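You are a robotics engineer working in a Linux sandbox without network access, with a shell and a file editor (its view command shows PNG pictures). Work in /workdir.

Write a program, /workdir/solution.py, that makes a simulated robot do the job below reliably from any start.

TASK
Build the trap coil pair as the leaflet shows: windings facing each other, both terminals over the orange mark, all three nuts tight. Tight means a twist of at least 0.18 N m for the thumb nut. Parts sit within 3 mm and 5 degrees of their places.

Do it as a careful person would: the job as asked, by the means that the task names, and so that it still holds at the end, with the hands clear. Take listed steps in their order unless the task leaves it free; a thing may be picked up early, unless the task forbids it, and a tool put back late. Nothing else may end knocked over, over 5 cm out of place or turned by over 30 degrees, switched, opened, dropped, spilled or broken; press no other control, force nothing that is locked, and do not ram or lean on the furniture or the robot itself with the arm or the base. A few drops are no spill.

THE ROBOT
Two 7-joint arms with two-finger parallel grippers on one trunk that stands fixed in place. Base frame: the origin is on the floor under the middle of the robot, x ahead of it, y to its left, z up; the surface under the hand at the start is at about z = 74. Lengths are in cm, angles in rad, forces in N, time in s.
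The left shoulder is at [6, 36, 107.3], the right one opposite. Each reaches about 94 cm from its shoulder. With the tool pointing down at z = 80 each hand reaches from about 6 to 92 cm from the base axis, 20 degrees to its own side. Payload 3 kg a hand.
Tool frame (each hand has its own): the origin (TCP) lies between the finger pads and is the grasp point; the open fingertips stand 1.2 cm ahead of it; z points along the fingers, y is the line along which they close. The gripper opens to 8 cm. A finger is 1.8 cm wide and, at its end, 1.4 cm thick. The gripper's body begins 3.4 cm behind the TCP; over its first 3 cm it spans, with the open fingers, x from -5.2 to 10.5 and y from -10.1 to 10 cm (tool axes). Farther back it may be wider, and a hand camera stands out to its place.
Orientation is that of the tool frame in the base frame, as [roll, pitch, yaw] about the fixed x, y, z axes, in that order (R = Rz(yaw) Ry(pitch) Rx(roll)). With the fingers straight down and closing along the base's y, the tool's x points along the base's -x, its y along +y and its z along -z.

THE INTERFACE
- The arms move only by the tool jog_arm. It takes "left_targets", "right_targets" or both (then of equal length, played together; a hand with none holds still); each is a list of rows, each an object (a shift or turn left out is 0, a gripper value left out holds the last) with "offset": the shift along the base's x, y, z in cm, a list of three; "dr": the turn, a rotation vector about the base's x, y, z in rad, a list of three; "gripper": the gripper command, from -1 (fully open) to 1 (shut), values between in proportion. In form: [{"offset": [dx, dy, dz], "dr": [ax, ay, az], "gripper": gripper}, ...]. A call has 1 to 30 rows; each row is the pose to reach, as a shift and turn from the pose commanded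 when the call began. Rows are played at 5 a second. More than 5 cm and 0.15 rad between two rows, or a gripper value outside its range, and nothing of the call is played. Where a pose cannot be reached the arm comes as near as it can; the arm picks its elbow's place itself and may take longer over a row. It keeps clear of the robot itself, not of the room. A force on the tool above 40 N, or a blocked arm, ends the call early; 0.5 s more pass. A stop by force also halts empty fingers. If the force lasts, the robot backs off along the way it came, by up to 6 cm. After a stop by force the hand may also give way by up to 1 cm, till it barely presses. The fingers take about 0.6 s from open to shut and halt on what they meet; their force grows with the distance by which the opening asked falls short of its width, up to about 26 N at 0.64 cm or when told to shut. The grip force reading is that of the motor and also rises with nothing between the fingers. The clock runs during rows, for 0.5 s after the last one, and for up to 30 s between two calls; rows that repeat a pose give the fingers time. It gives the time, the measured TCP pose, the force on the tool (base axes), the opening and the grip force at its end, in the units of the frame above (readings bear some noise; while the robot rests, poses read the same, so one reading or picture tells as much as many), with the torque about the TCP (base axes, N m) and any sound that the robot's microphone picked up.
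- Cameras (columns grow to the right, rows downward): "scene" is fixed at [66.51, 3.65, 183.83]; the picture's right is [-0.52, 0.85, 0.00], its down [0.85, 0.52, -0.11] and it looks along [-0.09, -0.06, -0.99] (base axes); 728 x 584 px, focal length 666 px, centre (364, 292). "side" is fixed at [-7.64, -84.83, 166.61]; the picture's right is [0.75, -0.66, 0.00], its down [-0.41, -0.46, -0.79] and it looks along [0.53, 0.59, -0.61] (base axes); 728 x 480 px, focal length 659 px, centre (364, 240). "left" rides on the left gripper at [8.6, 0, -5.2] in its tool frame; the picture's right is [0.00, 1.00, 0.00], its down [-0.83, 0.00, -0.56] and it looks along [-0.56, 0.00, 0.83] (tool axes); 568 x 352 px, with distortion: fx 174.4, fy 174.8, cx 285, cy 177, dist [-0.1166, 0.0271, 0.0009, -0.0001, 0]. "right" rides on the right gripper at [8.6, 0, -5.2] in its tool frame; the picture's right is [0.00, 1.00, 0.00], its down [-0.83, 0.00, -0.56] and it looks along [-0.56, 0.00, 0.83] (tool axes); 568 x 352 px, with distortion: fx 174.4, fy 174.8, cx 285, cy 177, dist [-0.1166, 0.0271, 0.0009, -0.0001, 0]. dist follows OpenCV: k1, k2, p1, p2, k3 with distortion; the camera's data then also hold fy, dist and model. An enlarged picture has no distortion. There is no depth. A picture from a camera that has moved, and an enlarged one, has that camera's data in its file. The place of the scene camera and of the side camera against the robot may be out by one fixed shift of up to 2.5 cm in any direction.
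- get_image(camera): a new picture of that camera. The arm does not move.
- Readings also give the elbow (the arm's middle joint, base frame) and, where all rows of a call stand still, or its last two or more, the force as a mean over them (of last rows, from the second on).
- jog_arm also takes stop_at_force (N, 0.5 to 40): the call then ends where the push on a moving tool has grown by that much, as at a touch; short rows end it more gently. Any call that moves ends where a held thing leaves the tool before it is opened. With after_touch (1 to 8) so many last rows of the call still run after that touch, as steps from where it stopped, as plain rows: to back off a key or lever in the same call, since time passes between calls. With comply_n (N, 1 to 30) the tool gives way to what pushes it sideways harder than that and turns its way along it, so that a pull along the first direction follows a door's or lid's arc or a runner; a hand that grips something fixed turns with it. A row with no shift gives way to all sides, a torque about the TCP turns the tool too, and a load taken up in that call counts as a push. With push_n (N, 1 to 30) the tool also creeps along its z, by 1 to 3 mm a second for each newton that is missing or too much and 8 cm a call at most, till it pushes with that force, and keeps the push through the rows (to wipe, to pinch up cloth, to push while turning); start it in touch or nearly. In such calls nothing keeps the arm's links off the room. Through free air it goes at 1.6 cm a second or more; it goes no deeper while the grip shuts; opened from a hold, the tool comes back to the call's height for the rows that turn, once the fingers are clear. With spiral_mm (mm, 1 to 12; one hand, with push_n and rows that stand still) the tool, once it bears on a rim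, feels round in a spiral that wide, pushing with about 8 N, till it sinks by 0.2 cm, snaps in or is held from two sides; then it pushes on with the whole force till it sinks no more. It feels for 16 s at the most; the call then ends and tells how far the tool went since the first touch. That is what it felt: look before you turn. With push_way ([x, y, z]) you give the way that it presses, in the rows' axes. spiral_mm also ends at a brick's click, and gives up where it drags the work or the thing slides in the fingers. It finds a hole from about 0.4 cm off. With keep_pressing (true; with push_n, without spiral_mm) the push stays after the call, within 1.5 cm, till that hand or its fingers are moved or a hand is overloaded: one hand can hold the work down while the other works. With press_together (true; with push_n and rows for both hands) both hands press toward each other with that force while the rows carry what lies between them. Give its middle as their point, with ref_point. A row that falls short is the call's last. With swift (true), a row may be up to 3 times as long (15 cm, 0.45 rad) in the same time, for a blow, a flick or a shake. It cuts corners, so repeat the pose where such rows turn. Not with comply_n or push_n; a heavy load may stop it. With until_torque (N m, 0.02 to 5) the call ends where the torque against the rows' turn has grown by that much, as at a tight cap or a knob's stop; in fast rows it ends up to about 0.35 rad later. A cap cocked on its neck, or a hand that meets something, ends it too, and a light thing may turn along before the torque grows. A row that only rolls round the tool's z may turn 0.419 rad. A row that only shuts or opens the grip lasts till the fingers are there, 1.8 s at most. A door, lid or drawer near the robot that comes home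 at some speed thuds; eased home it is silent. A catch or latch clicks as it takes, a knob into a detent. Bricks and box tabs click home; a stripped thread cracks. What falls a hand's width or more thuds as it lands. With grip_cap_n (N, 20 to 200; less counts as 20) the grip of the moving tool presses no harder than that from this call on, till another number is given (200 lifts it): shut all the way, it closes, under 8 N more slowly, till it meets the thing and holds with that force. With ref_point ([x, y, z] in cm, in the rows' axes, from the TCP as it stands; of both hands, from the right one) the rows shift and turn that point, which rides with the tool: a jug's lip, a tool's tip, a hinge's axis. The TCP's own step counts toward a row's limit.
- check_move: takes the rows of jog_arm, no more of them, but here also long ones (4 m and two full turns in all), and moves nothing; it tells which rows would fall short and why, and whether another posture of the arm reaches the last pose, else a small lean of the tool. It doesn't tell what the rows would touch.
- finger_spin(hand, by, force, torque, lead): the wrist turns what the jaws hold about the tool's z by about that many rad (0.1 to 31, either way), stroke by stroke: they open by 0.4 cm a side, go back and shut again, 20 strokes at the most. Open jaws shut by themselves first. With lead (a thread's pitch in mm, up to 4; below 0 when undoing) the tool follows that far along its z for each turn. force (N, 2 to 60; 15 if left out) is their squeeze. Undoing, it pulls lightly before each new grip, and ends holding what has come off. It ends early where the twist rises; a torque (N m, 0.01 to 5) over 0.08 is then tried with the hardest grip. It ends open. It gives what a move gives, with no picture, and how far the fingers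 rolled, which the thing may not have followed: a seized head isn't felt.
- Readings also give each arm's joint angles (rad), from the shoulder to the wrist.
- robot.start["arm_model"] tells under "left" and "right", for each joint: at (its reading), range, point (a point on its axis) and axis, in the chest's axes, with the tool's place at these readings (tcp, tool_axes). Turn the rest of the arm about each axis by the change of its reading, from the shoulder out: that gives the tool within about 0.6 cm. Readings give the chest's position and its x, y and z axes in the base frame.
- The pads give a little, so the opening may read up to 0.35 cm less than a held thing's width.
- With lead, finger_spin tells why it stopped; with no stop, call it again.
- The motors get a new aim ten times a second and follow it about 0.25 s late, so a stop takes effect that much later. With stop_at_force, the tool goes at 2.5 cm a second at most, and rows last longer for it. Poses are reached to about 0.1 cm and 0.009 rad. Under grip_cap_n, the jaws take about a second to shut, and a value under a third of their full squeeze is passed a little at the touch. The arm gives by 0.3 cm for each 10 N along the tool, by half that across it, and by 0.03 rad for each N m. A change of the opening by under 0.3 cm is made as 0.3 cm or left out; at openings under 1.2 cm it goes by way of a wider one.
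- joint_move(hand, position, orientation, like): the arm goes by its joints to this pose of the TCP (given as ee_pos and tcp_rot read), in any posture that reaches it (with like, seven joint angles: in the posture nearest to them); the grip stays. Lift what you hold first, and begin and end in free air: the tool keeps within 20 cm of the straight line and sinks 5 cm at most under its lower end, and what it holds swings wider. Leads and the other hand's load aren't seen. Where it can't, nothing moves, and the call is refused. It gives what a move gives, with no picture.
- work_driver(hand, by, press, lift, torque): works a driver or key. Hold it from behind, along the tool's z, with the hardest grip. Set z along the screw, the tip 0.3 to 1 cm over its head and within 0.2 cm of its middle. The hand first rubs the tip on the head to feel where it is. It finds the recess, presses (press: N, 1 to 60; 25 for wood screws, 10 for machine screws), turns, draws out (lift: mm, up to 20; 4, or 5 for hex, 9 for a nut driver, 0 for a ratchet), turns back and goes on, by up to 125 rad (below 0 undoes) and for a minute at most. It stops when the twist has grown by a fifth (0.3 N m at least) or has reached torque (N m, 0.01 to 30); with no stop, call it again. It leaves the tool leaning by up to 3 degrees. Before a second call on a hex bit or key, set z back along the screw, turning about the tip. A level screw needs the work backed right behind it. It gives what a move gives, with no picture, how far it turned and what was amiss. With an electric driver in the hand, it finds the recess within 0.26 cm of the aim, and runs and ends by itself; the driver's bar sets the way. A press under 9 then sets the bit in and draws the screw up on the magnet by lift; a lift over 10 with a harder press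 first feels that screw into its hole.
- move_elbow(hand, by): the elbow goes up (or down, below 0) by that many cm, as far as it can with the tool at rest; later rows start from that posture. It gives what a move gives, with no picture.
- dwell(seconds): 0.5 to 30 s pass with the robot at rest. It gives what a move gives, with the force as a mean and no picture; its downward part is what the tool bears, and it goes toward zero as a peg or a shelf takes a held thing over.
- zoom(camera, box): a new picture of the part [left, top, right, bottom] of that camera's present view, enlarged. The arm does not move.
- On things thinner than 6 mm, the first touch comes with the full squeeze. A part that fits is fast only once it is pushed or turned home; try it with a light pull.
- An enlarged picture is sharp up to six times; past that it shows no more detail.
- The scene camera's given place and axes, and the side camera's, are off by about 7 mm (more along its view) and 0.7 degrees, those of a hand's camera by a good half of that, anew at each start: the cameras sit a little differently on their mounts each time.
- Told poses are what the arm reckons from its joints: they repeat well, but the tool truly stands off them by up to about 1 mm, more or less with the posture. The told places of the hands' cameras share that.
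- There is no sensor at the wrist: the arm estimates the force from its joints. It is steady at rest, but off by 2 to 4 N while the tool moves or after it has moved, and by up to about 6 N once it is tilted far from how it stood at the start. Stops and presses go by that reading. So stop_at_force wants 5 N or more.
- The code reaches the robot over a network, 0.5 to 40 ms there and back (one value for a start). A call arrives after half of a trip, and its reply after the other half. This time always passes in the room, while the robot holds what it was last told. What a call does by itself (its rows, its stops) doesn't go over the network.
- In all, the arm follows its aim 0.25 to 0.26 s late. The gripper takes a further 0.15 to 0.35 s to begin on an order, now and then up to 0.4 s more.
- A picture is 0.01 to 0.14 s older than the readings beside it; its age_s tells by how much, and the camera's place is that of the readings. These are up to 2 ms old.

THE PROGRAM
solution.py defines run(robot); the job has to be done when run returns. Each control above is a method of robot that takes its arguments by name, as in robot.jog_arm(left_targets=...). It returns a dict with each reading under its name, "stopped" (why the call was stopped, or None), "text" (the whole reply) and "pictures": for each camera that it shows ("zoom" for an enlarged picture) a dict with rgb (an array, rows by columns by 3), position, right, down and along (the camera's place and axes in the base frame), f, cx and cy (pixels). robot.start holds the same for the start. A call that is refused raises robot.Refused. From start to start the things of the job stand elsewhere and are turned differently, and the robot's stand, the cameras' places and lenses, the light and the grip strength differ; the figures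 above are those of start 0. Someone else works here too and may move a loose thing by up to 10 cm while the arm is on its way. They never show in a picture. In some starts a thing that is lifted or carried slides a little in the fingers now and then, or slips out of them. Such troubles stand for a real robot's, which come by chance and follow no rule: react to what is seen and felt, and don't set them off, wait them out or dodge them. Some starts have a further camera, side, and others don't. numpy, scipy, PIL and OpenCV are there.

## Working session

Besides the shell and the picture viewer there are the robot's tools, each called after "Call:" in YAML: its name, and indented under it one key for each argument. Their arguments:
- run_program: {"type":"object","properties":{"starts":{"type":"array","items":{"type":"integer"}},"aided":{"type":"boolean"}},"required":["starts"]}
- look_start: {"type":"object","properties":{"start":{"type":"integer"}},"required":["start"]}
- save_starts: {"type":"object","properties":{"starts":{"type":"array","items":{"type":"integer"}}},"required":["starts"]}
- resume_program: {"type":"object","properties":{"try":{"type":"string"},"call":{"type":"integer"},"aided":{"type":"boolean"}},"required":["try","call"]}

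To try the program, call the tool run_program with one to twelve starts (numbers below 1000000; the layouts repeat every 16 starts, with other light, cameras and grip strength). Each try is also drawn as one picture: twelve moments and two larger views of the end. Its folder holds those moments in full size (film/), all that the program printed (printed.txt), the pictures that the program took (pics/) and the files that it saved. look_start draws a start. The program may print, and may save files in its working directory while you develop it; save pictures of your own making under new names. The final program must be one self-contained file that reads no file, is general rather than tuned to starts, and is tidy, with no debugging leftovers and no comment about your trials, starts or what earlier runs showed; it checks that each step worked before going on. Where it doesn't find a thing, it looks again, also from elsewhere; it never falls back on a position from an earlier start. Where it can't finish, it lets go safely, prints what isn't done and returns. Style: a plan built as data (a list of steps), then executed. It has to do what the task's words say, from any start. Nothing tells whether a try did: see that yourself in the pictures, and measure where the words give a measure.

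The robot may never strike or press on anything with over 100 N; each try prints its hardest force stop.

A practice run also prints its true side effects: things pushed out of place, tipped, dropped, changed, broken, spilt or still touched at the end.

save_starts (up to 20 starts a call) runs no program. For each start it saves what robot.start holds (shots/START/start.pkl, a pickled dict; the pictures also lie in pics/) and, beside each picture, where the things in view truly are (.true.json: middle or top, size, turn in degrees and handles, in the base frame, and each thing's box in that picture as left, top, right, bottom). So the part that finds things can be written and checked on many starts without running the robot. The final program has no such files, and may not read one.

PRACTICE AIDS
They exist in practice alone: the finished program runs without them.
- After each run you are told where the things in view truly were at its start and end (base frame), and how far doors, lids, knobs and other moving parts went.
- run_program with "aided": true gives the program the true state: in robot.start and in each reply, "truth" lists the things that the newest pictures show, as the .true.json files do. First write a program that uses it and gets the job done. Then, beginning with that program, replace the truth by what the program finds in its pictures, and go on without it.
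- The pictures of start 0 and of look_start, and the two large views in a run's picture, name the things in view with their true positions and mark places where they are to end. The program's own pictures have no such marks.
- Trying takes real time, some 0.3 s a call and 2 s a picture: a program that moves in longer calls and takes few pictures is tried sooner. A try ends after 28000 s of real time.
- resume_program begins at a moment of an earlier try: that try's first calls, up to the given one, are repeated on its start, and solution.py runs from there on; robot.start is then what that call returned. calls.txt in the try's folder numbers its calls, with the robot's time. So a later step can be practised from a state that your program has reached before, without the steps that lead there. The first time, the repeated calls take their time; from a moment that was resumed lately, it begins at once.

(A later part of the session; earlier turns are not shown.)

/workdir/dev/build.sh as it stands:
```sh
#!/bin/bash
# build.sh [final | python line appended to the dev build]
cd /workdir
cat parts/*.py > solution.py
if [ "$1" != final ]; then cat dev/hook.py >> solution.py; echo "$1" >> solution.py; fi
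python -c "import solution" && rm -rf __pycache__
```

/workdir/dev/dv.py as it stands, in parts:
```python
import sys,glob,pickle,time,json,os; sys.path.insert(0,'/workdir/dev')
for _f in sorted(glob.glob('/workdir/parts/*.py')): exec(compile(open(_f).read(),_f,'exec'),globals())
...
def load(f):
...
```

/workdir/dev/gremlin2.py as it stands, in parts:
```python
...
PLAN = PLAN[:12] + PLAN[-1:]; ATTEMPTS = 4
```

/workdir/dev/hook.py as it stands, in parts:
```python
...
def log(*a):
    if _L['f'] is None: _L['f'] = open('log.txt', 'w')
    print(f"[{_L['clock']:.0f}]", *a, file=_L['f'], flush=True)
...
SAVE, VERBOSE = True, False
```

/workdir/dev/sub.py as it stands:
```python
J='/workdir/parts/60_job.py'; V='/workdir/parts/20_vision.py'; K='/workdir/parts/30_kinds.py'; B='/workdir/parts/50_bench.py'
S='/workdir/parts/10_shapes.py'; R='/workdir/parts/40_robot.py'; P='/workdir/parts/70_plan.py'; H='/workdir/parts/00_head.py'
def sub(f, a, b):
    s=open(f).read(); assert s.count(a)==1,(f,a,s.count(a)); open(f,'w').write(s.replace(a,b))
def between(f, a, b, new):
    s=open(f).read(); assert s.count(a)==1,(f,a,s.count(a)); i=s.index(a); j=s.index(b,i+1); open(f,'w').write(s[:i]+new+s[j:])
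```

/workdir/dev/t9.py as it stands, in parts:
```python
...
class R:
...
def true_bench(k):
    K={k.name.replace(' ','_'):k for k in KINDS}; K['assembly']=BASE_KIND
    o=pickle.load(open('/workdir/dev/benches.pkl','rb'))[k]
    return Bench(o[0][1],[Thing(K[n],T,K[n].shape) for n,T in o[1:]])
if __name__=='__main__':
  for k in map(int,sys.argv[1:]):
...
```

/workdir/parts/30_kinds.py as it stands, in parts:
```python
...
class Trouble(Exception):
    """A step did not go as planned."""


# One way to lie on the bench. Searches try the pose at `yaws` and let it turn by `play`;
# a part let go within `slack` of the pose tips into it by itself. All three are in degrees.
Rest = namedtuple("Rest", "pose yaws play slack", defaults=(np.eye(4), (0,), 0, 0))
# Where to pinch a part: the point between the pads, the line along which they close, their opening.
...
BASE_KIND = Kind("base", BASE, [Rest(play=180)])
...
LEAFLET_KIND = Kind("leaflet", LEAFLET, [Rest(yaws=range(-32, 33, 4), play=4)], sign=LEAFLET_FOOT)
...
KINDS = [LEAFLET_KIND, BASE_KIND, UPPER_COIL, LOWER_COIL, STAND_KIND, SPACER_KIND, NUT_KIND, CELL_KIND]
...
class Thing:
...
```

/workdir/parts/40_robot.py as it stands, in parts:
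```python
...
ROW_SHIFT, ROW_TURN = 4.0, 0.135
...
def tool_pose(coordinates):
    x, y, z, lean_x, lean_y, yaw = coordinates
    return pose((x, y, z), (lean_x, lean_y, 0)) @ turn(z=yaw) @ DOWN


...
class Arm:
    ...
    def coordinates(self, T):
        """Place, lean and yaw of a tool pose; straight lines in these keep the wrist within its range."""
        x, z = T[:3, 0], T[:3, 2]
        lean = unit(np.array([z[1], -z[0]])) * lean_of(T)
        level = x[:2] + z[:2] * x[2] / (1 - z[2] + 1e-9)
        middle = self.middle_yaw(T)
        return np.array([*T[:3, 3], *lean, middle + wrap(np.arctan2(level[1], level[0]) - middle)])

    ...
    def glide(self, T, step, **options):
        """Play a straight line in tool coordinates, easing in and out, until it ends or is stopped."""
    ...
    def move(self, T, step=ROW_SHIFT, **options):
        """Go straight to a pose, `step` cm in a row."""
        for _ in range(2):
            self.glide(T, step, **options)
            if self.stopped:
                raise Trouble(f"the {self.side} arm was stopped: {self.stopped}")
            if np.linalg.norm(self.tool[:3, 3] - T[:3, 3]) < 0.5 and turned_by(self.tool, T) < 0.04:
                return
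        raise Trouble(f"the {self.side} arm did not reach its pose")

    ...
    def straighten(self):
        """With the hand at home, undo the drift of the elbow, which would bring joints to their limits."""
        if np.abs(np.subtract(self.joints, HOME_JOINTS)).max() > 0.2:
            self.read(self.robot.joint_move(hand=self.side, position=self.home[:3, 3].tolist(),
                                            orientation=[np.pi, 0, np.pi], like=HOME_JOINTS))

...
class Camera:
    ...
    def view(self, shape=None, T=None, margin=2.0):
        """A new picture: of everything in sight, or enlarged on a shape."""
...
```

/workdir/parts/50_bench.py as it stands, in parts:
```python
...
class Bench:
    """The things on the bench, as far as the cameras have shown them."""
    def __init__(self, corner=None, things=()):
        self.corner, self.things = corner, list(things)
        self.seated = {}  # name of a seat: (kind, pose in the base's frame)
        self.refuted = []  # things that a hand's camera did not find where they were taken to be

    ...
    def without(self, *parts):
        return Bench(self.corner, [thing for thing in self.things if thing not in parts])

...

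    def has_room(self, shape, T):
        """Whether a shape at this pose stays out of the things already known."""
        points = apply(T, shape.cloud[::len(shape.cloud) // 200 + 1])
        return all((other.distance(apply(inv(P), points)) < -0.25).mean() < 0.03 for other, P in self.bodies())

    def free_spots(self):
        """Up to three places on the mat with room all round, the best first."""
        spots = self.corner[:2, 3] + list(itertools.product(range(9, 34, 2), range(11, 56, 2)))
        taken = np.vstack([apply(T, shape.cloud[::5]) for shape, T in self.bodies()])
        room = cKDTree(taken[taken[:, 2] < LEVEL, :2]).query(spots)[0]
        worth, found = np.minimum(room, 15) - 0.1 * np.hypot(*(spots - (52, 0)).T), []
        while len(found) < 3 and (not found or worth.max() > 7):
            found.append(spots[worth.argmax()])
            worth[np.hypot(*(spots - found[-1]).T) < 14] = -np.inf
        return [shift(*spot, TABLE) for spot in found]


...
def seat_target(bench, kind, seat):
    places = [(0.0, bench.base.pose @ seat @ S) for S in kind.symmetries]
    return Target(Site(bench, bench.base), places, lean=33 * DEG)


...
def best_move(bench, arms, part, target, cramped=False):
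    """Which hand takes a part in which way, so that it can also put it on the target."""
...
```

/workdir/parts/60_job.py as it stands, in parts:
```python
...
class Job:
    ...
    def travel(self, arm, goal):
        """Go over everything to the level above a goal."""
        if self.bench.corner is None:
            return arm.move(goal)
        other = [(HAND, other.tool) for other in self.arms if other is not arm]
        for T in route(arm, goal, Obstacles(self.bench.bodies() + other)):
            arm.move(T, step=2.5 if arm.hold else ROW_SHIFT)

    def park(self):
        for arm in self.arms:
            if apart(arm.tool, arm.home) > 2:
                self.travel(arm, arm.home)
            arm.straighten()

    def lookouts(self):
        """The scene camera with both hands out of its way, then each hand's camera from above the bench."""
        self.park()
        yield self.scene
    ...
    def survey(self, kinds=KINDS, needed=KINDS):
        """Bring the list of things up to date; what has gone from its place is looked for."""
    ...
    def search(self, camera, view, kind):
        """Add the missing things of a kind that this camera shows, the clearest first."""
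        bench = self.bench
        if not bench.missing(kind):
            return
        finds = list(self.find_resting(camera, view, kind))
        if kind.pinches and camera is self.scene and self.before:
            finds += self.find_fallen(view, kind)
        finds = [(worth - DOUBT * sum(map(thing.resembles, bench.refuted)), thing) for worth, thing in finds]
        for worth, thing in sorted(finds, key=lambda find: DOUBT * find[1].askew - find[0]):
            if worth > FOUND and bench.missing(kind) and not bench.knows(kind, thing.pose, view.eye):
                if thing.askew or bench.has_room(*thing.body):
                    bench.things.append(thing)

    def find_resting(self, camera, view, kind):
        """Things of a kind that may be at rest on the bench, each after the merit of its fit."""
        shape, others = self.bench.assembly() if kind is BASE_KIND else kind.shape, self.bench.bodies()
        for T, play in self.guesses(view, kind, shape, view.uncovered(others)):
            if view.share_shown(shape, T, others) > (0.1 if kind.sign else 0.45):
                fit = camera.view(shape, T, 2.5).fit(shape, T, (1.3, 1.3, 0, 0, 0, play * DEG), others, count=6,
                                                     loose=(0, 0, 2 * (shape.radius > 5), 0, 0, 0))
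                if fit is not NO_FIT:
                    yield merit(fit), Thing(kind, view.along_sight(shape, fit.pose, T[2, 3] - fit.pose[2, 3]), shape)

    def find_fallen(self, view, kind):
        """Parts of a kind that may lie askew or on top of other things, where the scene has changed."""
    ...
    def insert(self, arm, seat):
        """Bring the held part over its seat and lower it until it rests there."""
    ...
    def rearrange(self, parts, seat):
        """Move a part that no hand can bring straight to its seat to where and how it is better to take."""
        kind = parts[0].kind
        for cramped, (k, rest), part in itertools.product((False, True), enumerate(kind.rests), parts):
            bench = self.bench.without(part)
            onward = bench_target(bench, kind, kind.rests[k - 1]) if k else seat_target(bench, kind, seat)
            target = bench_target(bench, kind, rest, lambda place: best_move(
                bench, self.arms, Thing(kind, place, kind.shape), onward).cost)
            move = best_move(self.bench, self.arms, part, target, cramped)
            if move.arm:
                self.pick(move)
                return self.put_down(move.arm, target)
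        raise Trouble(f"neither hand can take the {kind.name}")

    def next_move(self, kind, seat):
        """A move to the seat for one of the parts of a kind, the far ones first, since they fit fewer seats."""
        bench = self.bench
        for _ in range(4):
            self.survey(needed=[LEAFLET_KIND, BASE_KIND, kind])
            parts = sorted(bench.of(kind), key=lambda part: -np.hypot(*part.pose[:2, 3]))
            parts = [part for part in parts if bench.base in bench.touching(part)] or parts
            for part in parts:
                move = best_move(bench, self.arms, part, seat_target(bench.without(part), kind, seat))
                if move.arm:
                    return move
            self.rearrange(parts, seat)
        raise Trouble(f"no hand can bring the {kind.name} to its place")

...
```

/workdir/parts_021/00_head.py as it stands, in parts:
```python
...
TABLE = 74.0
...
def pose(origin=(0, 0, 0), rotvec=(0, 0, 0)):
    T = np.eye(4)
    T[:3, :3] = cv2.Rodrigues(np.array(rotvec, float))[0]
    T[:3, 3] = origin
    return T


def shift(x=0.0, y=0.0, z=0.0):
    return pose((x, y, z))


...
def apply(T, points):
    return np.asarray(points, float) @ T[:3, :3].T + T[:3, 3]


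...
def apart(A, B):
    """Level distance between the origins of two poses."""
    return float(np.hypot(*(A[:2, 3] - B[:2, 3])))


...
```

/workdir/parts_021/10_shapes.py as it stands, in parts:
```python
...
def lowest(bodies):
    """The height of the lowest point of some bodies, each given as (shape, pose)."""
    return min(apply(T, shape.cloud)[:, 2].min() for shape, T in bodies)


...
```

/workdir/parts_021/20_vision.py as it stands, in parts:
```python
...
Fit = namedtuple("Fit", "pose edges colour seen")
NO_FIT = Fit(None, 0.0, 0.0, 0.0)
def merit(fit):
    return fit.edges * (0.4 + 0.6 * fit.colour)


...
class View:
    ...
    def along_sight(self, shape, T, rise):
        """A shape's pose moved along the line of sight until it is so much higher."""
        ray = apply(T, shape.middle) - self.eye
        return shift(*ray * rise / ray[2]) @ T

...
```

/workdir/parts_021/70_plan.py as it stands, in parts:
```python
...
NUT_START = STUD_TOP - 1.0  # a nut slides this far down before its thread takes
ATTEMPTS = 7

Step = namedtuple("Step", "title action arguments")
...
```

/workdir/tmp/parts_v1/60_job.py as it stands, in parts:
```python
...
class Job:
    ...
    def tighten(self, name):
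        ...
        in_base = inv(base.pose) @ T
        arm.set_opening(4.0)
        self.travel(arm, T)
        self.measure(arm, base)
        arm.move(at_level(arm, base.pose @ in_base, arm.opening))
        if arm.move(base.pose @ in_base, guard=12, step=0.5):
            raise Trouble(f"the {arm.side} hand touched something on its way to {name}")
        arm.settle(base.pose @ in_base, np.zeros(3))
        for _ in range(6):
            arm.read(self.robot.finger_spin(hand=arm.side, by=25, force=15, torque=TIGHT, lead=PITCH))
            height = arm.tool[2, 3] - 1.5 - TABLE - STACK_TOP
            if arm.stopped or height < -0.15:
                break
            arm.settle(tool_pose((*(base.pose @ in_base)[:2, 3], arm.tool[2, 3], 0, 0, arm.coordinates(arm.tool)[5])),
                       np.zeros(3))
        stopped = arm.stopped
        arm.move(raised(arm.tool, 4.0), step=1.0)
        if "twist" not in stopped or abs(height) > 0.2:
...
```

```bash
cd /workdir && cp -r parts parts_022 && cat > tmp/e1.py <<'E'
import sys; sys.path.insert(0,'/workdir/dev')
from sub import *
sub(K,'''    """A step did not go as planned."""
''','''    """A step did not go as planned."""


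class Jammed(Trouble):
    """An arm cannot follow a straight line, as when a joint is at its limit."""
''')
sub(R,'''raise Trouble(f"the {self.side} arm did not reach its pose")''','''raise Jammed(f"the {self.side} arm did not reach its pose")''')
sub(R,'''"""With the hand at home, undo the drift of the elbow, which would bring joints to their limits."""''',
      '''"""Go home by the joints where they have drifted, which would bring them to their limits."""''')
sub(J,'''            if apart(arm.tool, arm.home) > 2:
                self.travel(arm, arm.home)
            arm.straighten()
''','''            try:
                if apart(arm.tool, arm.home) > 2:
                    self.travel(arm, arm.home)
            except Jammed:
                arm.glide(shift(z=10) @ arm.tool, ROW_SHIFT)
            arm.straighten()
''')
sub(J,'''                if thing.askew or bench.has_room(*thing.body):
                    bench.things.append(thing)
''','''                if thing.askew:
                    thing.pose = bench.landing(view, *thing.body)
                if thing.askew or bench.has_room(*thing.body):
                    bench.things.append(thing)
''')
sub(J,'''                if fit is not NO_FIT:
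                    yield merit(fit), Thing(kind, view.along_sight(shape, fit.pose, T[2, 3] - fit.pose[2, 3]), shape)
''','''                if fit is not NO_FIT:
                    T = view.along_sight(shape, fit.pose, T[2, 3] - fit.pose[2, 3])
                    yield merit(fit) * (1 if kind.sign else fit.seen), Thing(kind, T, shape)
''')
sub(J,'''        raise Trouble(f"neither hand can take the {kind.name}")
''','''        self.bench.refuted += parts
        raise Trouble(f"neither hand can take the {kind.name}")
''')
sub(J,"        for _ in range(4):\n            self.survey(needed=[LEAFLET_KIND, BASE_KIND, kind])","        for _ in range(6):\n            self.survey(needed=[LEAFLET_KIND, BASE_KIND, kind])")
sub(B,"# things that a hand's camera did not find where they were taken to be","# things that proved not to be where, or not to lie as, they were taken to")
sub(B,'''    def free_spots(self):''','''    def landing(self, view, shape, T):
        """A fallen part's pose, moved along the line of sight until it lies on what is under it."""
        poses = [view.along_sight(shape, T, rise) for rise in np.arange(3, -3.5, -0.1)]
        free = [lowest([(shape, P)]) > TABLE - 0.25 and self.has_room(shape, P) for P in poses]
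        return next((P for P, here, below in zip(poses, free[2:], free[3:]) if here and not below), T)

    def free_spots(self):''')
sub(P,"ATTEMPTS = 7","ATTEMPTS = 9")
E
python tmp/e1.py && cat > dev/t31.py <<'E'
from dv import *
# height of askew scene fits before/after landing, against the truth
KN={k.name:k for k in KINDS}
rows=[]
for f in sorted(glob.glob('/workdir/runs/02[2]*/dbg_*find_fallen-askew*.pkl')):
    d=pickle.load(open(f,'rb'))
    fit=Fit(*d['fit'])
    if fit.pose is None or merit(fit)<.6 or not d['truth']: continue
    v,d=load(f); shape=d['shape']
    mid=apply(fit.pose,shape.middle); word={'lower_coil':'trap','upper_coil':'trap'}.get(d['name'],d['name'])
    c=[t for t in d['truth'] if word in t['name'] and 'stand' not in t['name'] and 'centre' in t]
    if not c: continue
    t=min(c,key=lambda t:between(t['centre']-v.eye,mid-v.eye))
    if between(t['centre']-v.eye,mid-v.eye)*105>.7: continue
    b=Bench(); b.bodies=lambda *a: d['oth']
    if any(s is shape and np.linalg.norm(apply(P,s.middle)-t['centre'])<1 for s,P in d['oth']): continue
    t0=time.time(); T=b.landing(v,shape,fit.pose); m2=apply(T,shape.middle)
    rows.append((mid[2]-t['centre'][2],m2[2]-t['centre'][2]))
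    if abs(rows[-1][1])>.35: print(f.split('runs/')[1],t['centre'],t.get('tilt'),'m%.2f'%merit(fit),'before %.2f after %.2f'%rows[-1],'%.1fs'%(time.time()-t0))
r=np.abs(rows); print(len(r),np.percentile(r,[50,80,95],axis=0), np.median(rows,0))
E
python dev/t31.py
```

```text
022_start13/dbg_170_find_fallen-askew_spacer.pkl [79.3, 12.7, 77.9] 0 m0.69 before 2.69 after 2.69 0.1s
022_start13/dbg_231_find_fallen-askew_spacer.pkl [54.1, 17.8, 74.8] 90 m0.78 before 1.79 after 1.19 0.0s
022_start13/dbg_236_find_fallen-askew_spacer.pkl [54.1, 17.8, 74.8] 90 m0.69 before 2.39 after 1.79 0.0s
022_start13/dbg_237_find_fallen-askew_spacer.pkl [54.1, 17.8, 74.8] 90 m0.68 before 2.94 after 1.84 0.1s
022_start13/dbg_303_find_fallen-askew_nut.pkl [75.0, -24.8, 74.7] 0 m0.67 before 0.51 after 0.51 0.0s
022_start14/dbg_167_find_fallen-askew_spacer.pkl [69.6, 11.1, 74.8] 90 m0.83 before 1.76 after 1.76 0.0s
022_start14/dbg_210_find_fallen-askew_spacer.pkl [78.7, -5.9, 74.8] 90 m0.87 before 2.09 after 2.09 0.0s
022_start14/dbg_217_find_fallen-askew_spacer.pkl [78.7, -5.9, 74.8] 90 m0.71 before 2.31 after 0.41 0.1s
022_start14/dbg_243_find_fallen-askew_spacer.pkl [66.3, -5.2, 79.1] 0 m0.89 before 1.66 after 4.06 0.1s
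022_start14/dbg_276_find_fallen-askew_spacer.pkl [66.3, -5.2, 79.1] 0 m0.89 before 1.65 after 4.05 0.0s
022_start14/dbg_323_find_fallen-askew_spacer.pkl [66.3, -5.2, 79.1] 0 m0.89 before 1.70 after 4.00 0.1s
022_start14/dbg_359_find_fallen-askew_spacer.pkl [60.9, -14.5, 79.1] 0 m0.90 before 1.93 after 4.13 0.1s
022_start14/dbg_361_find_fallen-askew_spacer.pkl [66.3, -5.2, 79.1] 0 m0.89 before 1.40 after 4.10 0.0s
022_start14/dbg_394_find_fallen-askew_spacer.pkl [60.9, -14.5, 79.1] 0 m0.89 before 1.90 after 4.20 0.1s
022_start14/dbg_446_find_fallen-askew_nut.pkl [74.0, -26.1, 74.7] 0 m0.67 before 0.48 after 0.48 0.0s
022_start15/dbg_168_find_fallen-askew_spacer.pkl [59.6, 19.9, 74.8] 90 m0.87 before 2.17 after 1.97 0.0s
022_start15/dbg_171_find_fallen-askew_spacer.pkl [59.6, 19.9, 74.8] 90 m0.80 before 2.15 after 2.15 0.0s
022_start16/dbg_176_find_fallen-askew_spacer.pkl [61.8, 14.1, 74.8] 90 m0.71 before 2.39 after 2.39 0.0s
022_start16/dbg_207_find_fallen-askew_spacer.pkl [65.2, 6.5, 74.8] 90 m0.72 before 2.39 after 2.39 0.0s
022_start17/dbg_305_find_fallen-askew_spacer.pkl [59.0, 17.0, 74.8] 90 m0.65 before 4.17 after 2.17 0.1s
022_start17/dbg_374_find_fallen-askew_spacer.pkl [62.4, 6.7, 77.1] 180 m0.69 before 3.26 after 3.26 0.1s
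022_start17/dbg_432_find_fallen-askew_nut.pkl [77.7, -7.2, 84.0] 0 m0.87 before -1.38 after -1.08 0.1s
022_start17/dbg_433_find_fallen-askew_nut.pkl [77.7, -7.2, 84.0] 0 m0.72 before -1.53 after -1.03 0.1s
022_start17/dbg_434_find_fallen-askew_nut.pkl [77.7, -7.2, 84.0] 0 m0.62 before -1.03 after -0.93 0.1s
022_start18/dbg_213_find_fallen-askew_spacer.pkl [69.4, -4.3, 74.8] 90 m0.76 before 1.91 after 1.91 0.0s
022_start18/dbg_219_find_fallen-askew_spacer.pkl [69.4, -4.3, 74.8] 90 m0.71 before 1.82 after 1.62 0.0s
022_start18/dbg_242_find_fallen-askew_spacer.pkl [44.0, 17.0, 74.8] 90 m0.78 before 1.96 after 1.96 0.0s
022_start18/dbg_249_find_fallen-askew_spacer.pkl [44.0, 17.0, 74.8] 90 m0.70 before 2.28 after 2.28 0.0s
022_start18/dbg_400_find_fallen-askew_nut.pkl [58.3, -2.9, 83.4] 0 m0.85 before -0.81 after -0.51 0.1s
022_start18/dbg_401_find_fallen-askew_nut.pkl [60.7, -5.2, 84.0] 0 m0.75 before -4.65 after -4.65 0.1s
022_start21/dbg_144_find_fallen-askew_spacer.pkl [78.4, 9.9, 77.9] 0 m0.83 before 2.22 after 2.22 0.1s
022_start21/dbg_178_find_fallen-askew_spacer.pkl [65.2, -13.9, 79.1] 0 m0.89 before 1.40 after 4.20 0.1s
022_start21/dbg_179_find_fallen-askew_spacer.pkl [82.7, 10.2, 75.3] 99 m0.89 before 2.22 after 2.22 0.0s
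022_start23/dbg_341_find_fallen-askew_nut.pkl [78.5, -10.2, 74.7] 0 m0.66 before 0.52 after 0.52 0.0s
022_start24/dbg_161_find_fallen-askew_spacer.pkl [78.1, 14.6, 77.9] 0 m0.64 before 3.14 after 3.14 0.1s
022_start24/dbg_281_find_fallen-askew_nut.pkl [75.1, -10.5, 74.7] 180 m0.74 before 0.36 after 0.36 0.0s
022_start26/dbg_517_find_fallen-askew_nut.pkl [57.1, -28.7, 74.7] 0 m0.70 before 4.16 after 4.16 0.1s
022_start26/dbg_543_find_fallen-askew_nut.pkl [56.8, -27.3, 74.7] 0 m0.65 before 4.15 after 4.15 0.1s
022_start27/dbg_151_find_fallen-askew_spacer.pkl [81.2, 18.9, 77.9] 0 m0.89 before 2.54 after 2.54 0.1s
157 [[0.51  0.039]
 [1.977 1.008]
 [3.166 4.05 ]] [0.201 0.026]
```

```bash
cd /workdir && cat > tmp/e2.py <<'E'
import sys; sys.path.insert(0,'/workdir/dev')
from sub import *
sub(B,'''    def has_room(self, shape, T):
        """Whether a shape at this pose stays out of the things already known."""''','''    def has_room(self, shape, T, give=0.25):
        """Whether a shape at this pose stays out of the things already known, but for `give`."""''')
sub(B,"points)) < -0.25).mean()","points)) < -give).mean()")
sub(B,"TABLE - 0.25 and self.has_room(shape, P) for P in poses]","TABLE - 0.15 and self.has_room(shape, P, 0.15) for P in poses]")
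E
python tmp/e2.py && python dev/t31.py | grep -v "79.1\] 0"
```

```text
022_start12/dbg_168_find_fallen-askew_cell.pkl [44.3, 24.0, 76.8] 0 m0.70 before 2.99 after 0.39 0.1s
022_start13/dbg_170_find_fallen-askew_spacer.pkl [79.3, 12.7, 77.9] 0 m0.69 before 2.69 after 2.69 0.1s
022_start13/dbg_231_find_fallen-askew_spacer.pkl [54.1, 17.8, 74.8] 90 m0.78 before 1.79 after 1.29 0.0s
022_start13/dbg_236_find_fallen-askew_spacer.pkl [54.1, 17.8, 74.8] 90 m0.69 before 2.39 after 1.89 0.0s
022_start13/dbg_237_find_fallen-askew_spacer.pkl [54.1, 17.8, 74.8] 90 m0.68 before 2.94 after 1.94 0.0s
022_start13/dbg_303_find_fallen-askew_nut.pkl [75.0, -24.8, 74.7] 0 m0.67 before 0.51 after 0.61 0.0s
022_start13/dbg_338_find_fallen-askew_nut.pkl [75.4, -3.3, 74.7] 0 m0.68 before 3.39 after 0.39 0.1s
022_start14/dbg_167_find_fallen-askew_spacer.pkl [69.6, 11.1, 74.8] 90 m0.83 before 1.76 after 1.86 0.0s
022_start14/dbg_210_find_fallen-askew_spacer.pkl [78.7, -5.9, 74.8] 90 m0.87 before 2.09 after 2.19 0.0s
022_start14/dbg_217_find_fallen-askew_spacer.pkl [78.7, -5.9, 74.8] 90 m0.71 before 2.31 after 0.51 0.1s
022_start14/dbg_446_find_fallen-askew_nut.pkl [74.0, -26.1, 74.7] 0 m0.67 before 0.48 after 0.58 0.0s
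022_start14/dbg_483_find_fallen-askew_nut.pkl [69.5, -22.0, 74.7] 0 m0.64 before 3.33 after 0.43 0.1s
022_start15/dbg_168_find_fallen-askew_spacer.pkl [59.6, 19.9, 74.8] 90 m0.87 before 2.17 after 2.07 0.0s
022_start15/dbg_171_find_fallen-askew_spacer.pkl [59.6, 19.9, 74.8] 90 m0.80 before 2.15 after 2.25 0.0s
022_start16/dbg_176_find_fallen-askew_spacer.pkl [61.8, 14.1, 74.8] 90 m0.71 before 2.39 after 2.49 0.0s
022_start16/dbg_207_find_fallen-askew_spacer.pkl [65.2, 6.5, 74.8] 90 m0.72 before 2.39 after 2.49 0.0s
022_start17/dbg_305_find_fallen-askew_spacer.pkl [59.0, 17.0, 74.8] 90 m0.65 before 4.17 after 2.27 0.1s
022_start17/dbg_310_find_fallen-askew_spacer.pkl [59.0, 17.0, 74.8] 90 m0.96 before 0.83 after 0.43 0.0s
022_start18/dbg_213_find_fallen-askew_spacer.pkl [69.4, -4.3, 74.8] 90 m0.76 before 1.91 after 2.01 0.0s
022_start18/dbg_219_find_fallen-askew_spacer.pkl [69.4, -4.3, 74.8] 90 m0.71 before 1.82 after 1.72 0.0s
022_start18/dbg_242_find_fallen-askew_spacer.pkl [44.0, 17.0, 74.8] 90 m0.78 before 1.96 after 2.06 0.0s
022_start18/dbg_249_find_fallen-askew_spacer.pkl [44.0, 17.0, 74.8] 90 m0.70 before 2.28 after 2.38 0.0s
022_start18/dbg_401_find_fallen-askew_nut.pkl [60.7, -5.2, 84.0] 0 m0.75 before -4.65 after -4.65 0.1s
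022_start21/dbg_144_find_fallen-askew_spacer.pkl [78.4, 9.9, 77.9] 0 m0.83 before 2.22 after -0.78 0.1s
022_start21/dbg_179_find_fallen-askew_spacer.pkl [82.7, 10.2, 75.3] 99 m0.89 before 2.22 after 2.52 0.0s
022_start23/dbg_201_find_fallen-askew_spacer.pkl [80.5, 8.7, 74.8] 90 m0.90 before 1.38 after 0.38 0.0s
022_start23/dbg_341_find_fallen-askew_nut.pkl [78.5, -10.2, 74.7] 0 m0.66 before 0.52 after 0.62 0.0s
022_start24/dbg_161_find_fallen-askew_spacer.pkl [78.1, 14.6, 77.9] 0 m0.64 before 3.14 after 3.14 0.1s
022_start24/dbg_246_find_fallen-askew_nut.pkl [80.2, -16.6, 74.7] 0 m0.70 before 3.38 after 0.38 0.1s
022_start24/dbg_281_find_fallen-askew_nut.pkl [75.1, -10.5, 74.7] 180 m0.74 before 0.36 after 0.46 0.0s
022_start26/dbg_444_find_fallen-askew_nut.pkl [71.7, -24.0, 74.7] 180 m0.71 before 0.30 after 0.40 0.0s
022_start26/dbg_517_find_fallen-askew_nut.pkl [57.1, -28.7, 74.7] 0 m0.70 before 4.16 after 4.16 0.1s
022_start26/dbg_543_find_fallen-askew_nut.pkl [56.8, -27.3, 74.7] 0 m0.65 before 4.15 after 4.15 0.1s
022_start27/dbg_151_find_fallen-askew_spacer.pkl [81.2, 18.9, 77.9] 0 m0.89 before 2.54 after 2.54 0.1s
157 [[0.51  0.131]
 [1.977 0.501]
 [3.166 4.151]] [0.201 0.125]
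```

```bash
cd /workdir && cat > dev/t32.py <<'E'
from t9 import *
def bench_of(f):
    v,d=load(f); raw=pickle.load(open(f,'rb'))
    K={k.name.replace(' ','_'):k for k in KINDS}; K['assembly']=BASE_KIND; KN={k.name:k for k in KINDS}
    b=Bench(raw['others'][0][1],[Thing(K[n],T,K[n].shape) for n,T in raw['others'][1:]])
    for st,(n,S) in zip(PLAN[3:12],raw['seated']): b.seat(st.arguments[0],KN[n],S)
    return v,d,b,K[d['name']]
if __name__=='__main__':
    v,d,b,kind=bench_of(glob.glob(sys.argv[1])[0]); job=Job(R(int(sys.argv[2]))); job.bench=b
    for a in job.arms: a.tool=a.home
    T=b.landing(v,kind.shape,d['fit'][0]); part=Thing(kind,T,kind.shape,askew=True); b.things.append(part); print(part.middle)
    seat=PLAN[3+len(b.seated)].arguments[2]
    m=best_move(b,job.arms,part,seat_target(b.without(part),kind,seat)); print(m.cost,m.arm and (m.arm.side,m.arm.coordinates(m.grasp)))
E
python dev/t32.py 'runs/022_start18/dbg_400_*.pkl' 2; grep -n "TROUBLE" runs/022_start17/log.txt runs/022_start26/log.txt runs/022_start23/log.txt | grep -v purpose | cut -c1-200
```

```text
[58.308 -2.877 83.495]
2.5753500862425596 ('right', array([58.317, -2.932, 84.312,  0.175,  0.055,  5.017]))
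runs/022_start17/log.txt:670:[1061] TROUBLE Trouble('neither hand can take the nut') rearrange < g < next_move < mount < act
runs/022_start17/log.txt:685:[1243] TROUBLE Trouble('the nut lies otherwise than it seemed') measure < approach < pick < g < rearrange
runs/022_start17/log.txt:731:[1326] TROUBLE Trouble('the nut slipped out of the left hand') read < _rd2 < jog < glide < _gl2
runs/022_start26/log.txt:216:[289] TROUBLE Trouble('the cell is not where it was') measure < approach < pick < g < mount
runs/022_start26/log.txt:285:[401] TROUBLE Trouble('the cell is not where it was') measure < approach < pick < g < mount
runs/022_start26/log.txt:391:[550] TROUBLE Trouble('the spacer slipped out of the left hand') read < _rd2 < jog < glide < _gl2
runs/022_start26/log.txt:429:[571] TROUBLE Trouble('the spacer lies otherwise than it seemed') measure < approach < pick < g < mount
runs/022_start26/log.txt:653:[935] TROUBLE Trouble('the nut slipped out of the right hand') read < _rd2 < jog < glide < _gl2
runs/022_start26/log.txt:861:[1239] TROUBLE Trouble('the nut slipped out of the right hand') read < _rd2 < jog < glide < _gl2
runs/022_start23/log.txt:123:[134] TROUBLE Trouble('the lower coil slipped out of the left hand') read < _rd2 < jog < glide < _gl2
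runs/022_start23/log.txt:173:[250] TROUBLE Trouble('the hand has no room at the place of the lower coil') insert < g < _ins2 < mount < act
runs/022_start23/log.txt:496:[1586] TROUBLE Trouble('the upper coil slipped out of the right hand') read < _rd2 < jog < glide < _gl2
```

```bash
cd /workdir && d=runs/022_start26; sed -n 180,330p $d/log.txt | grep -v "m0\.[0-3]" | cut -c1-230 | grep -v veto | head -70; sed -n 212,216p $d/log.txt | cut -c1-200;  sed -n 279,285p $d/log.txt | cut -c1-200
```

```text
[224]  fit 140_measure_cell [ 67.89 -16.54  75.56] [-180.    86.3  126.2] d[ 0.02 -0.03  0.  ] r[ 0.  -0.   0.4] e0.77 c0.65 s1.00 m0.61 0.2s
[230]    r 12 {'stop_at_force': 12} [69.59, -18.78, 78.45] [-3.141, 0.005, -0.944] F [0.8, -0.6, 0.0] Tz -0.02 op 3.86 0.1    
[230]  fit 142_measure_cell [ 67.94 -16.56  75.56] [-180.    86.3  125.7] d[ 0.05 -0.03  0.  ] r[-0.   0.  -0.5] e0.82 c0.73 s1.00 m0.69 0.1s
[235]    r 13 {'stop_at_force': 12} [69.6, -18.83, 75.75] [3.136, -0.002, -0.944] F [0.6, -0.2, 0.3] Tz -0.05 op 3.86 0.1    
[239]    r 2  [69.6, -18.88, 75.75] [-3.138, -0.002, -0.95] F [-0.5, -0.7, 1.4] Tz -0.05 op 2.39 24.8    
[241] put_down 
[253]    r 15 {'stop_at_force': 10} [46.26, 16.94, 76.75] [-3.137, 0.0, -2.356] F [1.5, 0.1, -0.9] Tz -0.07 op 2.39 24.6    
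[256]    r 10 {'stop_at_force': 6} [46.26, 16.98, 75.74] [-3.137, 0.0, -2.356] F [1.5, 0.4, 1.5] Tz -0.05 op 2.39 25.1 stopped in row 8 (right hand): the force on the tool changed by as much as    
[256] release 
[257]    r 2  [46.26, 16.98, 75.74] [-3.137, 0.0, -2.356] F [1.2, 0.1, 1.8] Tz -0.04 op 3.5 0.1    
[269]   joint_move right None [-0.161, -0.517, -0.271, 2.651, -0.162, 0.993, -0.304]
[269]  fit 143_confirm_assembly [56.76 -5.93 74.  ] [  0.    0.  -95.9] d[0.01 0.01 0.  ] r[0. 0. 0.] e0.79 c0.47 s1.00 m0.54 0.4s
[269]  fit 144_confirm_assembly [56.75 -5.94 74.  ] [  0.    0.  -95.9] d[-0. -0.  0.] r[ 0.  0. -0.] e0.73 c0.58 s1.00 m0.55 0.5s
[269]  search_fallen 153_fallen_cell [46.3, 17.1, 75.4]y-135.0t94
[269]  fit 154_find_fallen-askew_cell [47.89 16.39 78.74] [23.9 -1.  46.2] mid [48.68 15.58 81.3 ] tilt 24 true science cell [46.3, 17.1, 75.4] y-135.0 t94 e0.65 c0.57 s1.00 m0.49 1.0s
[269]  fit 158_find_fallen-askew_cell [48.37 19.04 75.58] [165.8  86.2  31.1] mid [46.41 17.05 75.4 ] tilt 94 true science cell [46.3, 17.1, 75.4] y-135.0 t94 e0.67 c0.46 s1.00 m0.45 1.0s
[269] best_move 0.2s cost 1.1 cramped False opening 3.87 checks 211
[269] pick left cell [47.89 16.39 78.74] [23.9 -1.  46.2] tool [49.32 14.91 83.51  0.18  0.16  2.38]
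[286]    l 2  [39.97, 52.05, 104.02] [-3.138, -0.003, 3.141] F [-2.8, -1.1, 0.3] Tz 0.01 op 3.89 0.0    
[289] TROUBLE Trouble('the cell is not where it was') measure < approach < pick < g < mount
[289] == making safe
[289] == put on the cell
[294]  fit 164_confirm_assembly [56.76 -5.93 74.  ] [  0.    0.  -95.9] d[0.01 0.01 0.  ] r[0. 0. 0.] e0.79 c0.48 s1.00 m0.54 0.4s
[294]  fit 165_confirm_assembly [56.75 -5.94 74.  ] [  0.    0.  -95.9] d[-0.  0.  0.] r[0. 0. 0.] e0.74 c0.58 s1.00 m0.55 0.5s
[294]  fit 170_find_resting_cell [48.37 19.02 75.56] [180.   86.3  44.7] d[ 0.84 -0.26  0.  ] r[ 0.  -0.  -0.3] e0.61 c0.43 s1.00 m0.40 0.3s
[294]  search_fallen 174_fallen_cell [46.3, 17.1, 75.4]y-135.0t94
[294]  fit 176_find_fallen-askew_cell [79.87 36.05 74.56] [-19.4   2.9  -1. ] mid [80.02 36.97 77.2 ] tilt 20 true coil spacer [72.1, 20.1, 77.9] y-106.0 t0 e0.45 c0.95 s1.00 m0.44 0.9s
[294]  fit 179_find_fallen-askew_cell [48.38 19.04 75.58] [168.3  86.3  33.4] mid [46.41 17.05 75.4 ] tilt 94 true science cell [46.3, 17.1, 75.4] y-135.0 t94 e0.68 c0.48 s1.00 m0.47 1.1s
[312]  fit 186_find_resting_cell [48.24 19.06 75.56] [180.   86.3  44.9] d[-0.48 -0.22  0.  ] r[ 0.  -0.  -0.1] e0.80 c0.52 s1.00 m0.57 0.2s
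[318] best_move 0.0s cost inf cramped None opening None checks 211
[318] rearrange 
[318] best_move 0.6s cost 11.4 cramped False opening 3.87 checks 249
[318] pick left cell [48.24 19.06 75.56] [180.   86.3  44.9] tool [44.63 15.45 75.73  0.57 -0.57  0.78]
[321]    l 2  [40.04, 52.05, 103.98] [3.14, -0.003, -3.138] F [-2.5, -1.0, 0.6] Tz -0.12 op 3.89 0.1    
[331]  fit 187_measure_cell [48.31 19.02 75.56] [180.   86.3  45. ] d[ 0.07 -0.04  0.  ] r[0. 0. 0.] e0.89 c0.99 s1.00 m0.88 0.2s
[331]  fit 188_measure_cell [46.44 16.81 74.  ] [ 0.   0.  44.9] d[ 0.17 -0.27  0.  ] r[ 0.   0.  44.9] e0.78 c0.86 s1.00 m0.72 0.1s
[338]    l 12 {'stop_at_force': 12} [44.71, 15.43, 78.55] [3.136, -0.803, 0.783] F [-1.6, 0.1, 0.6] Tz 0.06 op 3.89 0.1    
[338]  fit 189_measure_cell [48.3  19.03 75.56] [180.   86.3  44.9] d[-0.01  0.02  0.  ] r[-0.   0.  -0.1] e0.87 c0.86 s1.00 m0.80 0.1s
[342]    l 13 {'stop_at_force': 12} [44.67, 15.46, 75.73] [-3.13, -0.803, 0.771] F [-1.3, -0.9, 0.2] Tz 0.07 op 3.89 0.0    
[347]    l 2  [44.74, 15.38, 75.7] [-3.131, -0.805, 0.775] F [-2.2, -1.5, -0.7] Tz -0.04 op 2.39 25.5    
[349] put_down 
[361]    l 15 {'stop_at_force': 10} [46.28, 17.49, 80.15] [3.136, 0.831, 1.564] F [-2.9, 1.6, -1.9] Tz 0.14 op 2.39 24.4    
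[364]    l 10 {'stop_at_force': 6} [46.29, 17.51, 79.1] [3.138, 0.831, 1.566] F [-3.0, 0.8, -0.8] Tz 0.13 op 2.39 24.6 stopped in row 9 (left hand): the force on the tool changed by as much as w   
[364] release 
[365]    l 2  [46.29, 17.51, 79.1] [3.138, 0.831, 1.566] F [-2.9, 0.8, -1.4] Tz 0.14 op 3.5 0.1    
[377]   joint_move left None [-0.173, -0.511, -0.26, 2.648, -0.148, 0.997, -0.321]
[377]  fit 190_confirm_assembly [56.76 -5.93 74.  ] [  0.    0.  -95.9] d[0.01 0.01 0.  ] r[0. 0. 0.] e0.79 c0.48 s1.00 m0.54 0.4s
[377]  fit 191_confirm_assembly [56.75 -5.94 74.  ] [  0.    0.  -95.9] d[ 0. -0.  0.] r[ 0.  0. -0.] e0.74 c0.58 s1.00 m0.55 0.6s
[377]  fit 192_find_resting_cell [46.3  17.06 74.  ] [ 0.  0. -1.] d[0.15 0.06 0.  ] r[ 0.  0. -1.] e0.76 c0.69 s1.00 m0.62 0.3s
[377]  search_fallen 200_fallen_cell [46.3, 17.1, 76.8]y90.0t0
[377] best_move 0.2s cost 0.8 cramped False opening 3.87 checks 254
[377] pick left cell [46.3  17.06 74.  ] [ 0.  0. -1.] tool [46.3  17.11 79.2  -0.17  0.    1.55]
[392]    l 2  [40.03, 51.97, 103.99] [-3.14, -0.002, 3.14] F [-2.8, -0.8, -0.9] Tz 0.14 op 3.91 0.0    
[396]  fit 209_measure_cell [46.28 17.09 74.  ] [0.  0.  0.7] d[-0.02  0.03  0.  ] r[0.  0.  1.7] e0.86 c1.00 s1.00 m0.86 0.1s
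[401]    l 9 {'stop_at_force': 12} [46.29, 17.16, 82.05] [-3.14, 0.178, 1.576] F [-2.2, 0.2, -0.4] Tz 0.0 op 3.91 0.1    
[401] TROUBLE Trouble('the cell is not where it was') measure < approach < pick < g < mount
[401] == making safe
[404] == put on the cell
[410]  fit 212_confirm_assembly [56.76 -5.93 74.  ] [  0.    0.  -95.9] d[0.01 0.01 0.  ] r[0. 0. 0.] e0.79 c0.47 s1.00 m0.54 0.3s
[410]  fit 213_confirm_assembly [56.75 -5.94 74.  ] [  0.    0.  -95.9] d[-0. -0.  0.] r[ 0.  0. -0.] e0.74 c0.58 s1.00 m0.55 0.5s
[410]  fit 215_find_resting_cell [40.57 13.61 74.  ] [ 0.   0.  21.3] d[0.12 0.21 0.  ] r[ 0.   0.  21.3] e0.68 c0.67 s1.00 m0.55 0.2s
[410]  search_fallen 222_fallen_cell [40.5, 13.6, 76.8]y111.0t0
[410]  fit 224_find_fallen-askew_cell [80.01 36.53 74.35] [11.6  2.1  0.5] mid [80.12 35.96 77.09] tilt 12 true coil spacer [72.1, 20.1, 77.9] y-106.0 t0 e0.47 c0.75 s1.00 m0.40 0.9s
[410] best_move 0.2s cost 0.8 cramped False opening 3.87 checks 258
[410] pick left cell [40.57 13.61 74.  ] [ 0.   0.  21.3] tool [40.55 13.66 79.2  -0.16 -0.06  1.94]
[424]    l 2  [39.99, 52.0, 104.0] [3.137, -0.009, 3.14] F [-1.9, -1.0, 1.9] Tz 0.01 op 3.91 0.0    
[428]  fit 231_measure_cell [40.49 13.64 74.  ] [ 0.   0.  21.6] d[-0.08  0.03  0.  ] r[0.  0.  0.3] e0.94 c1.00 s1.00 m0.94 0.2s
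[432]    l 9 {'stop_at_force': 12} [40.5, 13.74, 82.03] [-3.14, 0.178, 1.948] F [-2.6, -0.6, 1.9] Tz 0.2 op 3.91 0.2    
[432]  fit 232_measure_cell [40.5  13.64 74.  ] [ 0.   0.  21.5] d[ 0.01 -0.    0.  ] r[ 0.   0.  -0.1] e0.92 c1.00 s1.00 m0.92 0.1s
[437]    l 13 {'stop_at_force': 12} [40.53, 13.68, 79.22] [3.14, 0.169, 1.946] F [-2.3, -1.0, 0.3] Tz 0.06 op 3.91 0.1    
[269] pick left cell [47.89 16.39 78.74] [23.9 -1.  46.2] tool [49.32 14.91 83.51  0.18  0.16  2.38]
[286]    l 2  [39.97, 52.05, 104.02] [-3.138, -0.003, 3.141] F [-2.8, -1.1, 0.3] Tz 0.01 op 3.89 0.0    
[289]  fit 162_measure_cell [46.94 15.96 78.74] [23.9 -1.  44.1] d[-0.95 -0.43  0.  ] r[ 0.  -0.  -2.1] e0.23 c0.12 s1.00 m0.11 0.2s
[289]  fit 163_measure-askew_cell [48.36 15.44 75.91] [-14.1  -1.5  44.4] mid [47.84 15.88 78.63] tilt 14 true science cell [46.3, 17.1, 75.4] y-135.0 t94 e0.43 c0.43 s1.00 m0.28 1.2s
[289] TROUBLE Trouble('the cell is not where it was') measure < approach < pick < g < mount
[377] pick left cell [46.3  17.06 74.  ] [ 0.  0. -1.] tool [46.3  17.11 79.2  -0.17  0.    1.55]
[392]    l 2  [40.03, 51.97, 103.99] [-3.14, -0.002, 3.14] F [-2.8, -0.8, -0.9] Tz 0.14 op 3.91 0.0    
[396]  fit 209_measure_cell [46.28 17.09 74.  ] [0.  0.  0.7] d[-0.02  0.03  0.  ] r[0.  0.  1.7] e0.86 c1.00 s1.00 m0.86 0.1s
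[401]    l 9 {'stop_at_force': 12} [46.29, 17.16, 82.05] [-3.14, 0.178, 1.576] F [-2.2, 0.2, -0.4] Tz 0.0 op 3.91 0.1    
[401]  fit 210_measure_cell [45.51 17.74 74.  ] [0.  0.  6.7] d[-0.77  0.65  0.  ] r[0. 0. 6.] e0.05 c0.00 s1.00 m0.02 0.1s
[401]  fit 211_measure-askew_cell [44.89 16.9  76.06] [-36.8   2.7 -11.6] mid [45.33 18.52 78.3 ] tilt 37 true science cell [40.5, 13.6, 76.8] y111.0 t0 e0.16 c0.01 s1.00 m0.06 0.9s
[401] TROUBLE Trouble('the cell is not where it was') measure < approach < pick < g < mount
```

```bash
cd /workdir && cat > dev/jam.py <<'E'
def _jam(job):
    job.survey()
    arm = job.arms[0]
    job.travel(arm, tool_pose([59.16,14.21,75.65,-0.01,-0.68,-0.02])); log(arm.joints)
    G = pose([45.84,20.83,79.74], Rotation.from_euler('xyz',[3.142,0.888,1.834]).as_rotvec())
    job.travel(arm, G); log(arm.joints)
    job.park(); log(arm.joints)
PLAN = [Step('jam', _jam, ())]; ATTEMPTS = 1; VERBOSE = True
E
dev/build.sh "$(cat dev/jam.py)"
```

```text
(no output)
```

Call:
run_program:
  starts: [16]
  aided: true

```text
start 16: the program ran to its end; ended at 46 s after 65 calls; force stops 0; side effects: none; picture: runs/023_start16/film.png
truly, at the start (base frame, cm): coil base middle [56.6, -3.0, 79.2], turned -101.0 degrees; trap coil middle [52.1, 23.1, 74.9], turned 139.0 degrees; science cell middle [43.4, 0.1, 76.8], turned 53.0 degrees; trap coil middle [52.4, -22.2, 74.9], turned 85.0 degrees; coil spacer middle [67.6, 24.4, 77.9], turned -90.0 degrees; coil spacer middle [67.6, 19.6, 77.9], turned -90.0 degrees; coil spacer middle [67.5, 14.8, 77.9], turned -90.0 degrees; thumb nut middle [65.1, -29.2, 74.7], turned 28.0 degrees; thumb nut middle [81.3, -30.2, 74.7], turned -62.0 degrees; thumb nut middle [68.9,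 -10.4, 74.7], turned 52.0 degrees; green plug middle [58.1, 35.2, 74.6], turned -90.0 degrees; spacer stand middle [67.6, 19.6, 75.1], turned -90.0 degrees; green plug middle [58.1, 41.8, 74.6], turned -90.0 degrees; green patch lead middle [47.1, 38.5, 74.3]; coil leaflet middle [84.0, -3.6, 87.3], turned -96.0 degrees; red plug middle [58.1, 49.2, 74.6], turned -90.0 degrees
truly, at the end (base frame, cm): coil base middle [56.6, -3.0, 79.2], turned -101.0 degrees; trap coil middle [52.1, 23.1, 74.9], turned 139.0 degrees; science cell middle [43.4, 0.1, 76.8], turned 53.0 degrees; trap coil middle [52.4, -22.2, 74.9], turned 85.0 degrees; coil spacer middle [67.6, 24.4, 77.9], turned -90.0 degrees; coil spacer middle [67.6, 19.6, 77.9], turned -90.0 degrees; coil spacer middle [67.5, 14.8, 77.9], turned -90.0 degrees; thumb nut middle [65.1, -29.2, 74.7], turned 28.0 degrees; thumb nut middle [81.3, -30.2, 74.7], turned -62.0 degrees; thumb nut middle [68.9, -10.4, 74.7], turned 52.0 degrees; red patch lead middle [47.1, 52.5, 74.3]; green patch lead middle [47.1, 38.5, 74.3]; red plug middle [58.1, 49.2, 74.6], turned -90.0 degrees; red plug middle [58.1, 55.8, 74.6], turned -90.0 degrees; green plug middle [58.1, 41.8, 74.6], turned -90.0 degrees; green plug middle [58.1, 35.2, 74.6], turned -90.0 degrees
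The coil pair is built.
```

```bash
cd /workdir && grep -v " fit " runs/023_start16/log.txt | cut -c1-220 | tail -22; sed -n '/^\[532\]/,/^\[557\]/p' runs/022_start16/log.txt | head -3; awk '$0 ~ /jog_arm/' runs/022_start16/calls.txt | tail -32 | cut -c1-200
```

```text
[0] == jam
[3]    l 12  [39.96, 52.02, 104.07] [3.141, 0.0, -3.141] F [-0.4, 0.1, -0.6] Tz -0.09 op 7.99 0.1    
[6]    r 11  [39.99, -52.0, 103.98] [-3.142, 0.002, -3.141] F [-0.5, 0.9, 0.2] Tz -0.02 op 7.99 0.1    
[28]    l 18  [49.62, 33.11, 95.71] [2.801, 0.002, 1.561] F [-0.4, 2.6, -1.0] Tz -0.11 op 7.99 0.0    
[32]    l 18  [59.15, 14.2, 87.53] [-3.135, -0.679, -0.021] F [0.6, 0.6, -2.1] Tz -0.11 op 7.99 0.1    
[32] [0.386, 0.344, -0.072, 2.211, -1.932, 0.185, -0.953]
[38]    l 24  [45.84, 20.85, 90.76] [3.135, 0.885, 1.827] F [-3.0, -0.5, 1.5] Tz 0.15 op 7.99 0.1    
[38] [-1.068, 0.695, 0.925, 2.395, -2.236, -0.449, 0.703]
[40]    l 20  [44.23, 28.97, 94.09] [-2.897, 0.611, 2.26] F [-0.6, 1.5, 0.3] Tz 0.0 op 7.99 0.0    
[40]   SHORT [ 40.    52.   104.     0.    -0.     3.14] [44.23 28.97 94.09 -0.63 -0.18  2.18] str 33.6 ['left_joint angles: [-1.318, 0.536, 1.21, 2.311, -2.861, -0.569, 1.77]']
[41]    l 15  [44.04, 29.43, 94.17] [-2.899, 0.597, 2.281] F [-1.3, -1.1, 1.1] Tz 0.05 op 7.99 0.1    
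[41]   SHORT [ 40.    52.   104.     0.    -0.     3.14] [44.04 29.43 94.17 -0.61 -0.19  2.21] str 33.6 ['left_joint angles: [-1.335, 0.511, 1.215, 2.321, -2.847, -0.569, 1.775]']
[41]    l 6  [44.04, 29.38, 94.65] [-2.901, 0.597, 2.281] F [-1.5, -1.3, 0.8] Tz 0.13 op 7.99 0.0    
[41]   SHORT [ 44.04  29.43 104.17  -0.61  -0.19   2.21] [44.04 29.38 94.65 -0.61 -0.19  2.21] str 28.8 ['left_joint angles: [-1.346, 0.501, 1.227, 2.321, -2.838, -0.579, 1.773]']
[46]   joint_move left None [-0.175, -0.511, -0.257, 2.648, -0.147, 1.0, -0.323]
[46] [-0.175, -0.511, -0.257, 2.648, -0.147, 1.0, -0.323]
[46] end
[532] put_down 
[546]    l 15 {'stop_at_force': 10} [45.78, 20.86, 80.71] [3.142, 0.889, 1.836] F [-3.1, 0.2, 2.7] Tz 0.37 op 1.5 43.6    
[549]    l 10 {'stop_at_force': 6} [45.84, 20.83, 79.74] [3.142, 0.888, 1.834] F [-3.0, -0.8, 3.2] Tz 0.32 op 1.5 44.0 stopped in row 9 (left hand): the force on the tool changed by as much as w   
449 462.6 s jog_arm
450 464.5 s jog_arm
452 466.5 s jog_arm
453 468.1 s jog_arm
454 470.2 s jog_arm
457 476.4 s jog_arm
576 508.6 s jog_arm
577 512.9 s jog_arm
578 517.0 s jog_arm
580 518.8 s jog_arm
581 523.3 s jog_arm
583 525.0 s jog_arm
584 528.1 s jog_arm
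585 529.0 s jog_arm
586 530.4 s jog_arm
587 532.3 s jog_arm
589 535.4 s jog_arm
590 540.7 s jog_arm
591 546.3 s jog_arm
592 548.6 s jog_arm
593 550.0 s jog_arm
594 551.7 s jog_arm
595 554.0 s jog_arm
596 555.6 s jog_arm
597 557.4 s jog_arm
598 558.3 s jog_arm
599 559.3 s jog_arm
600 560.2 s jog_arm
601 561.2 s jog_arm
602 562.1 s jog_arm
603 563.1 s jog_arm
604 564.0 s jog_arm
```

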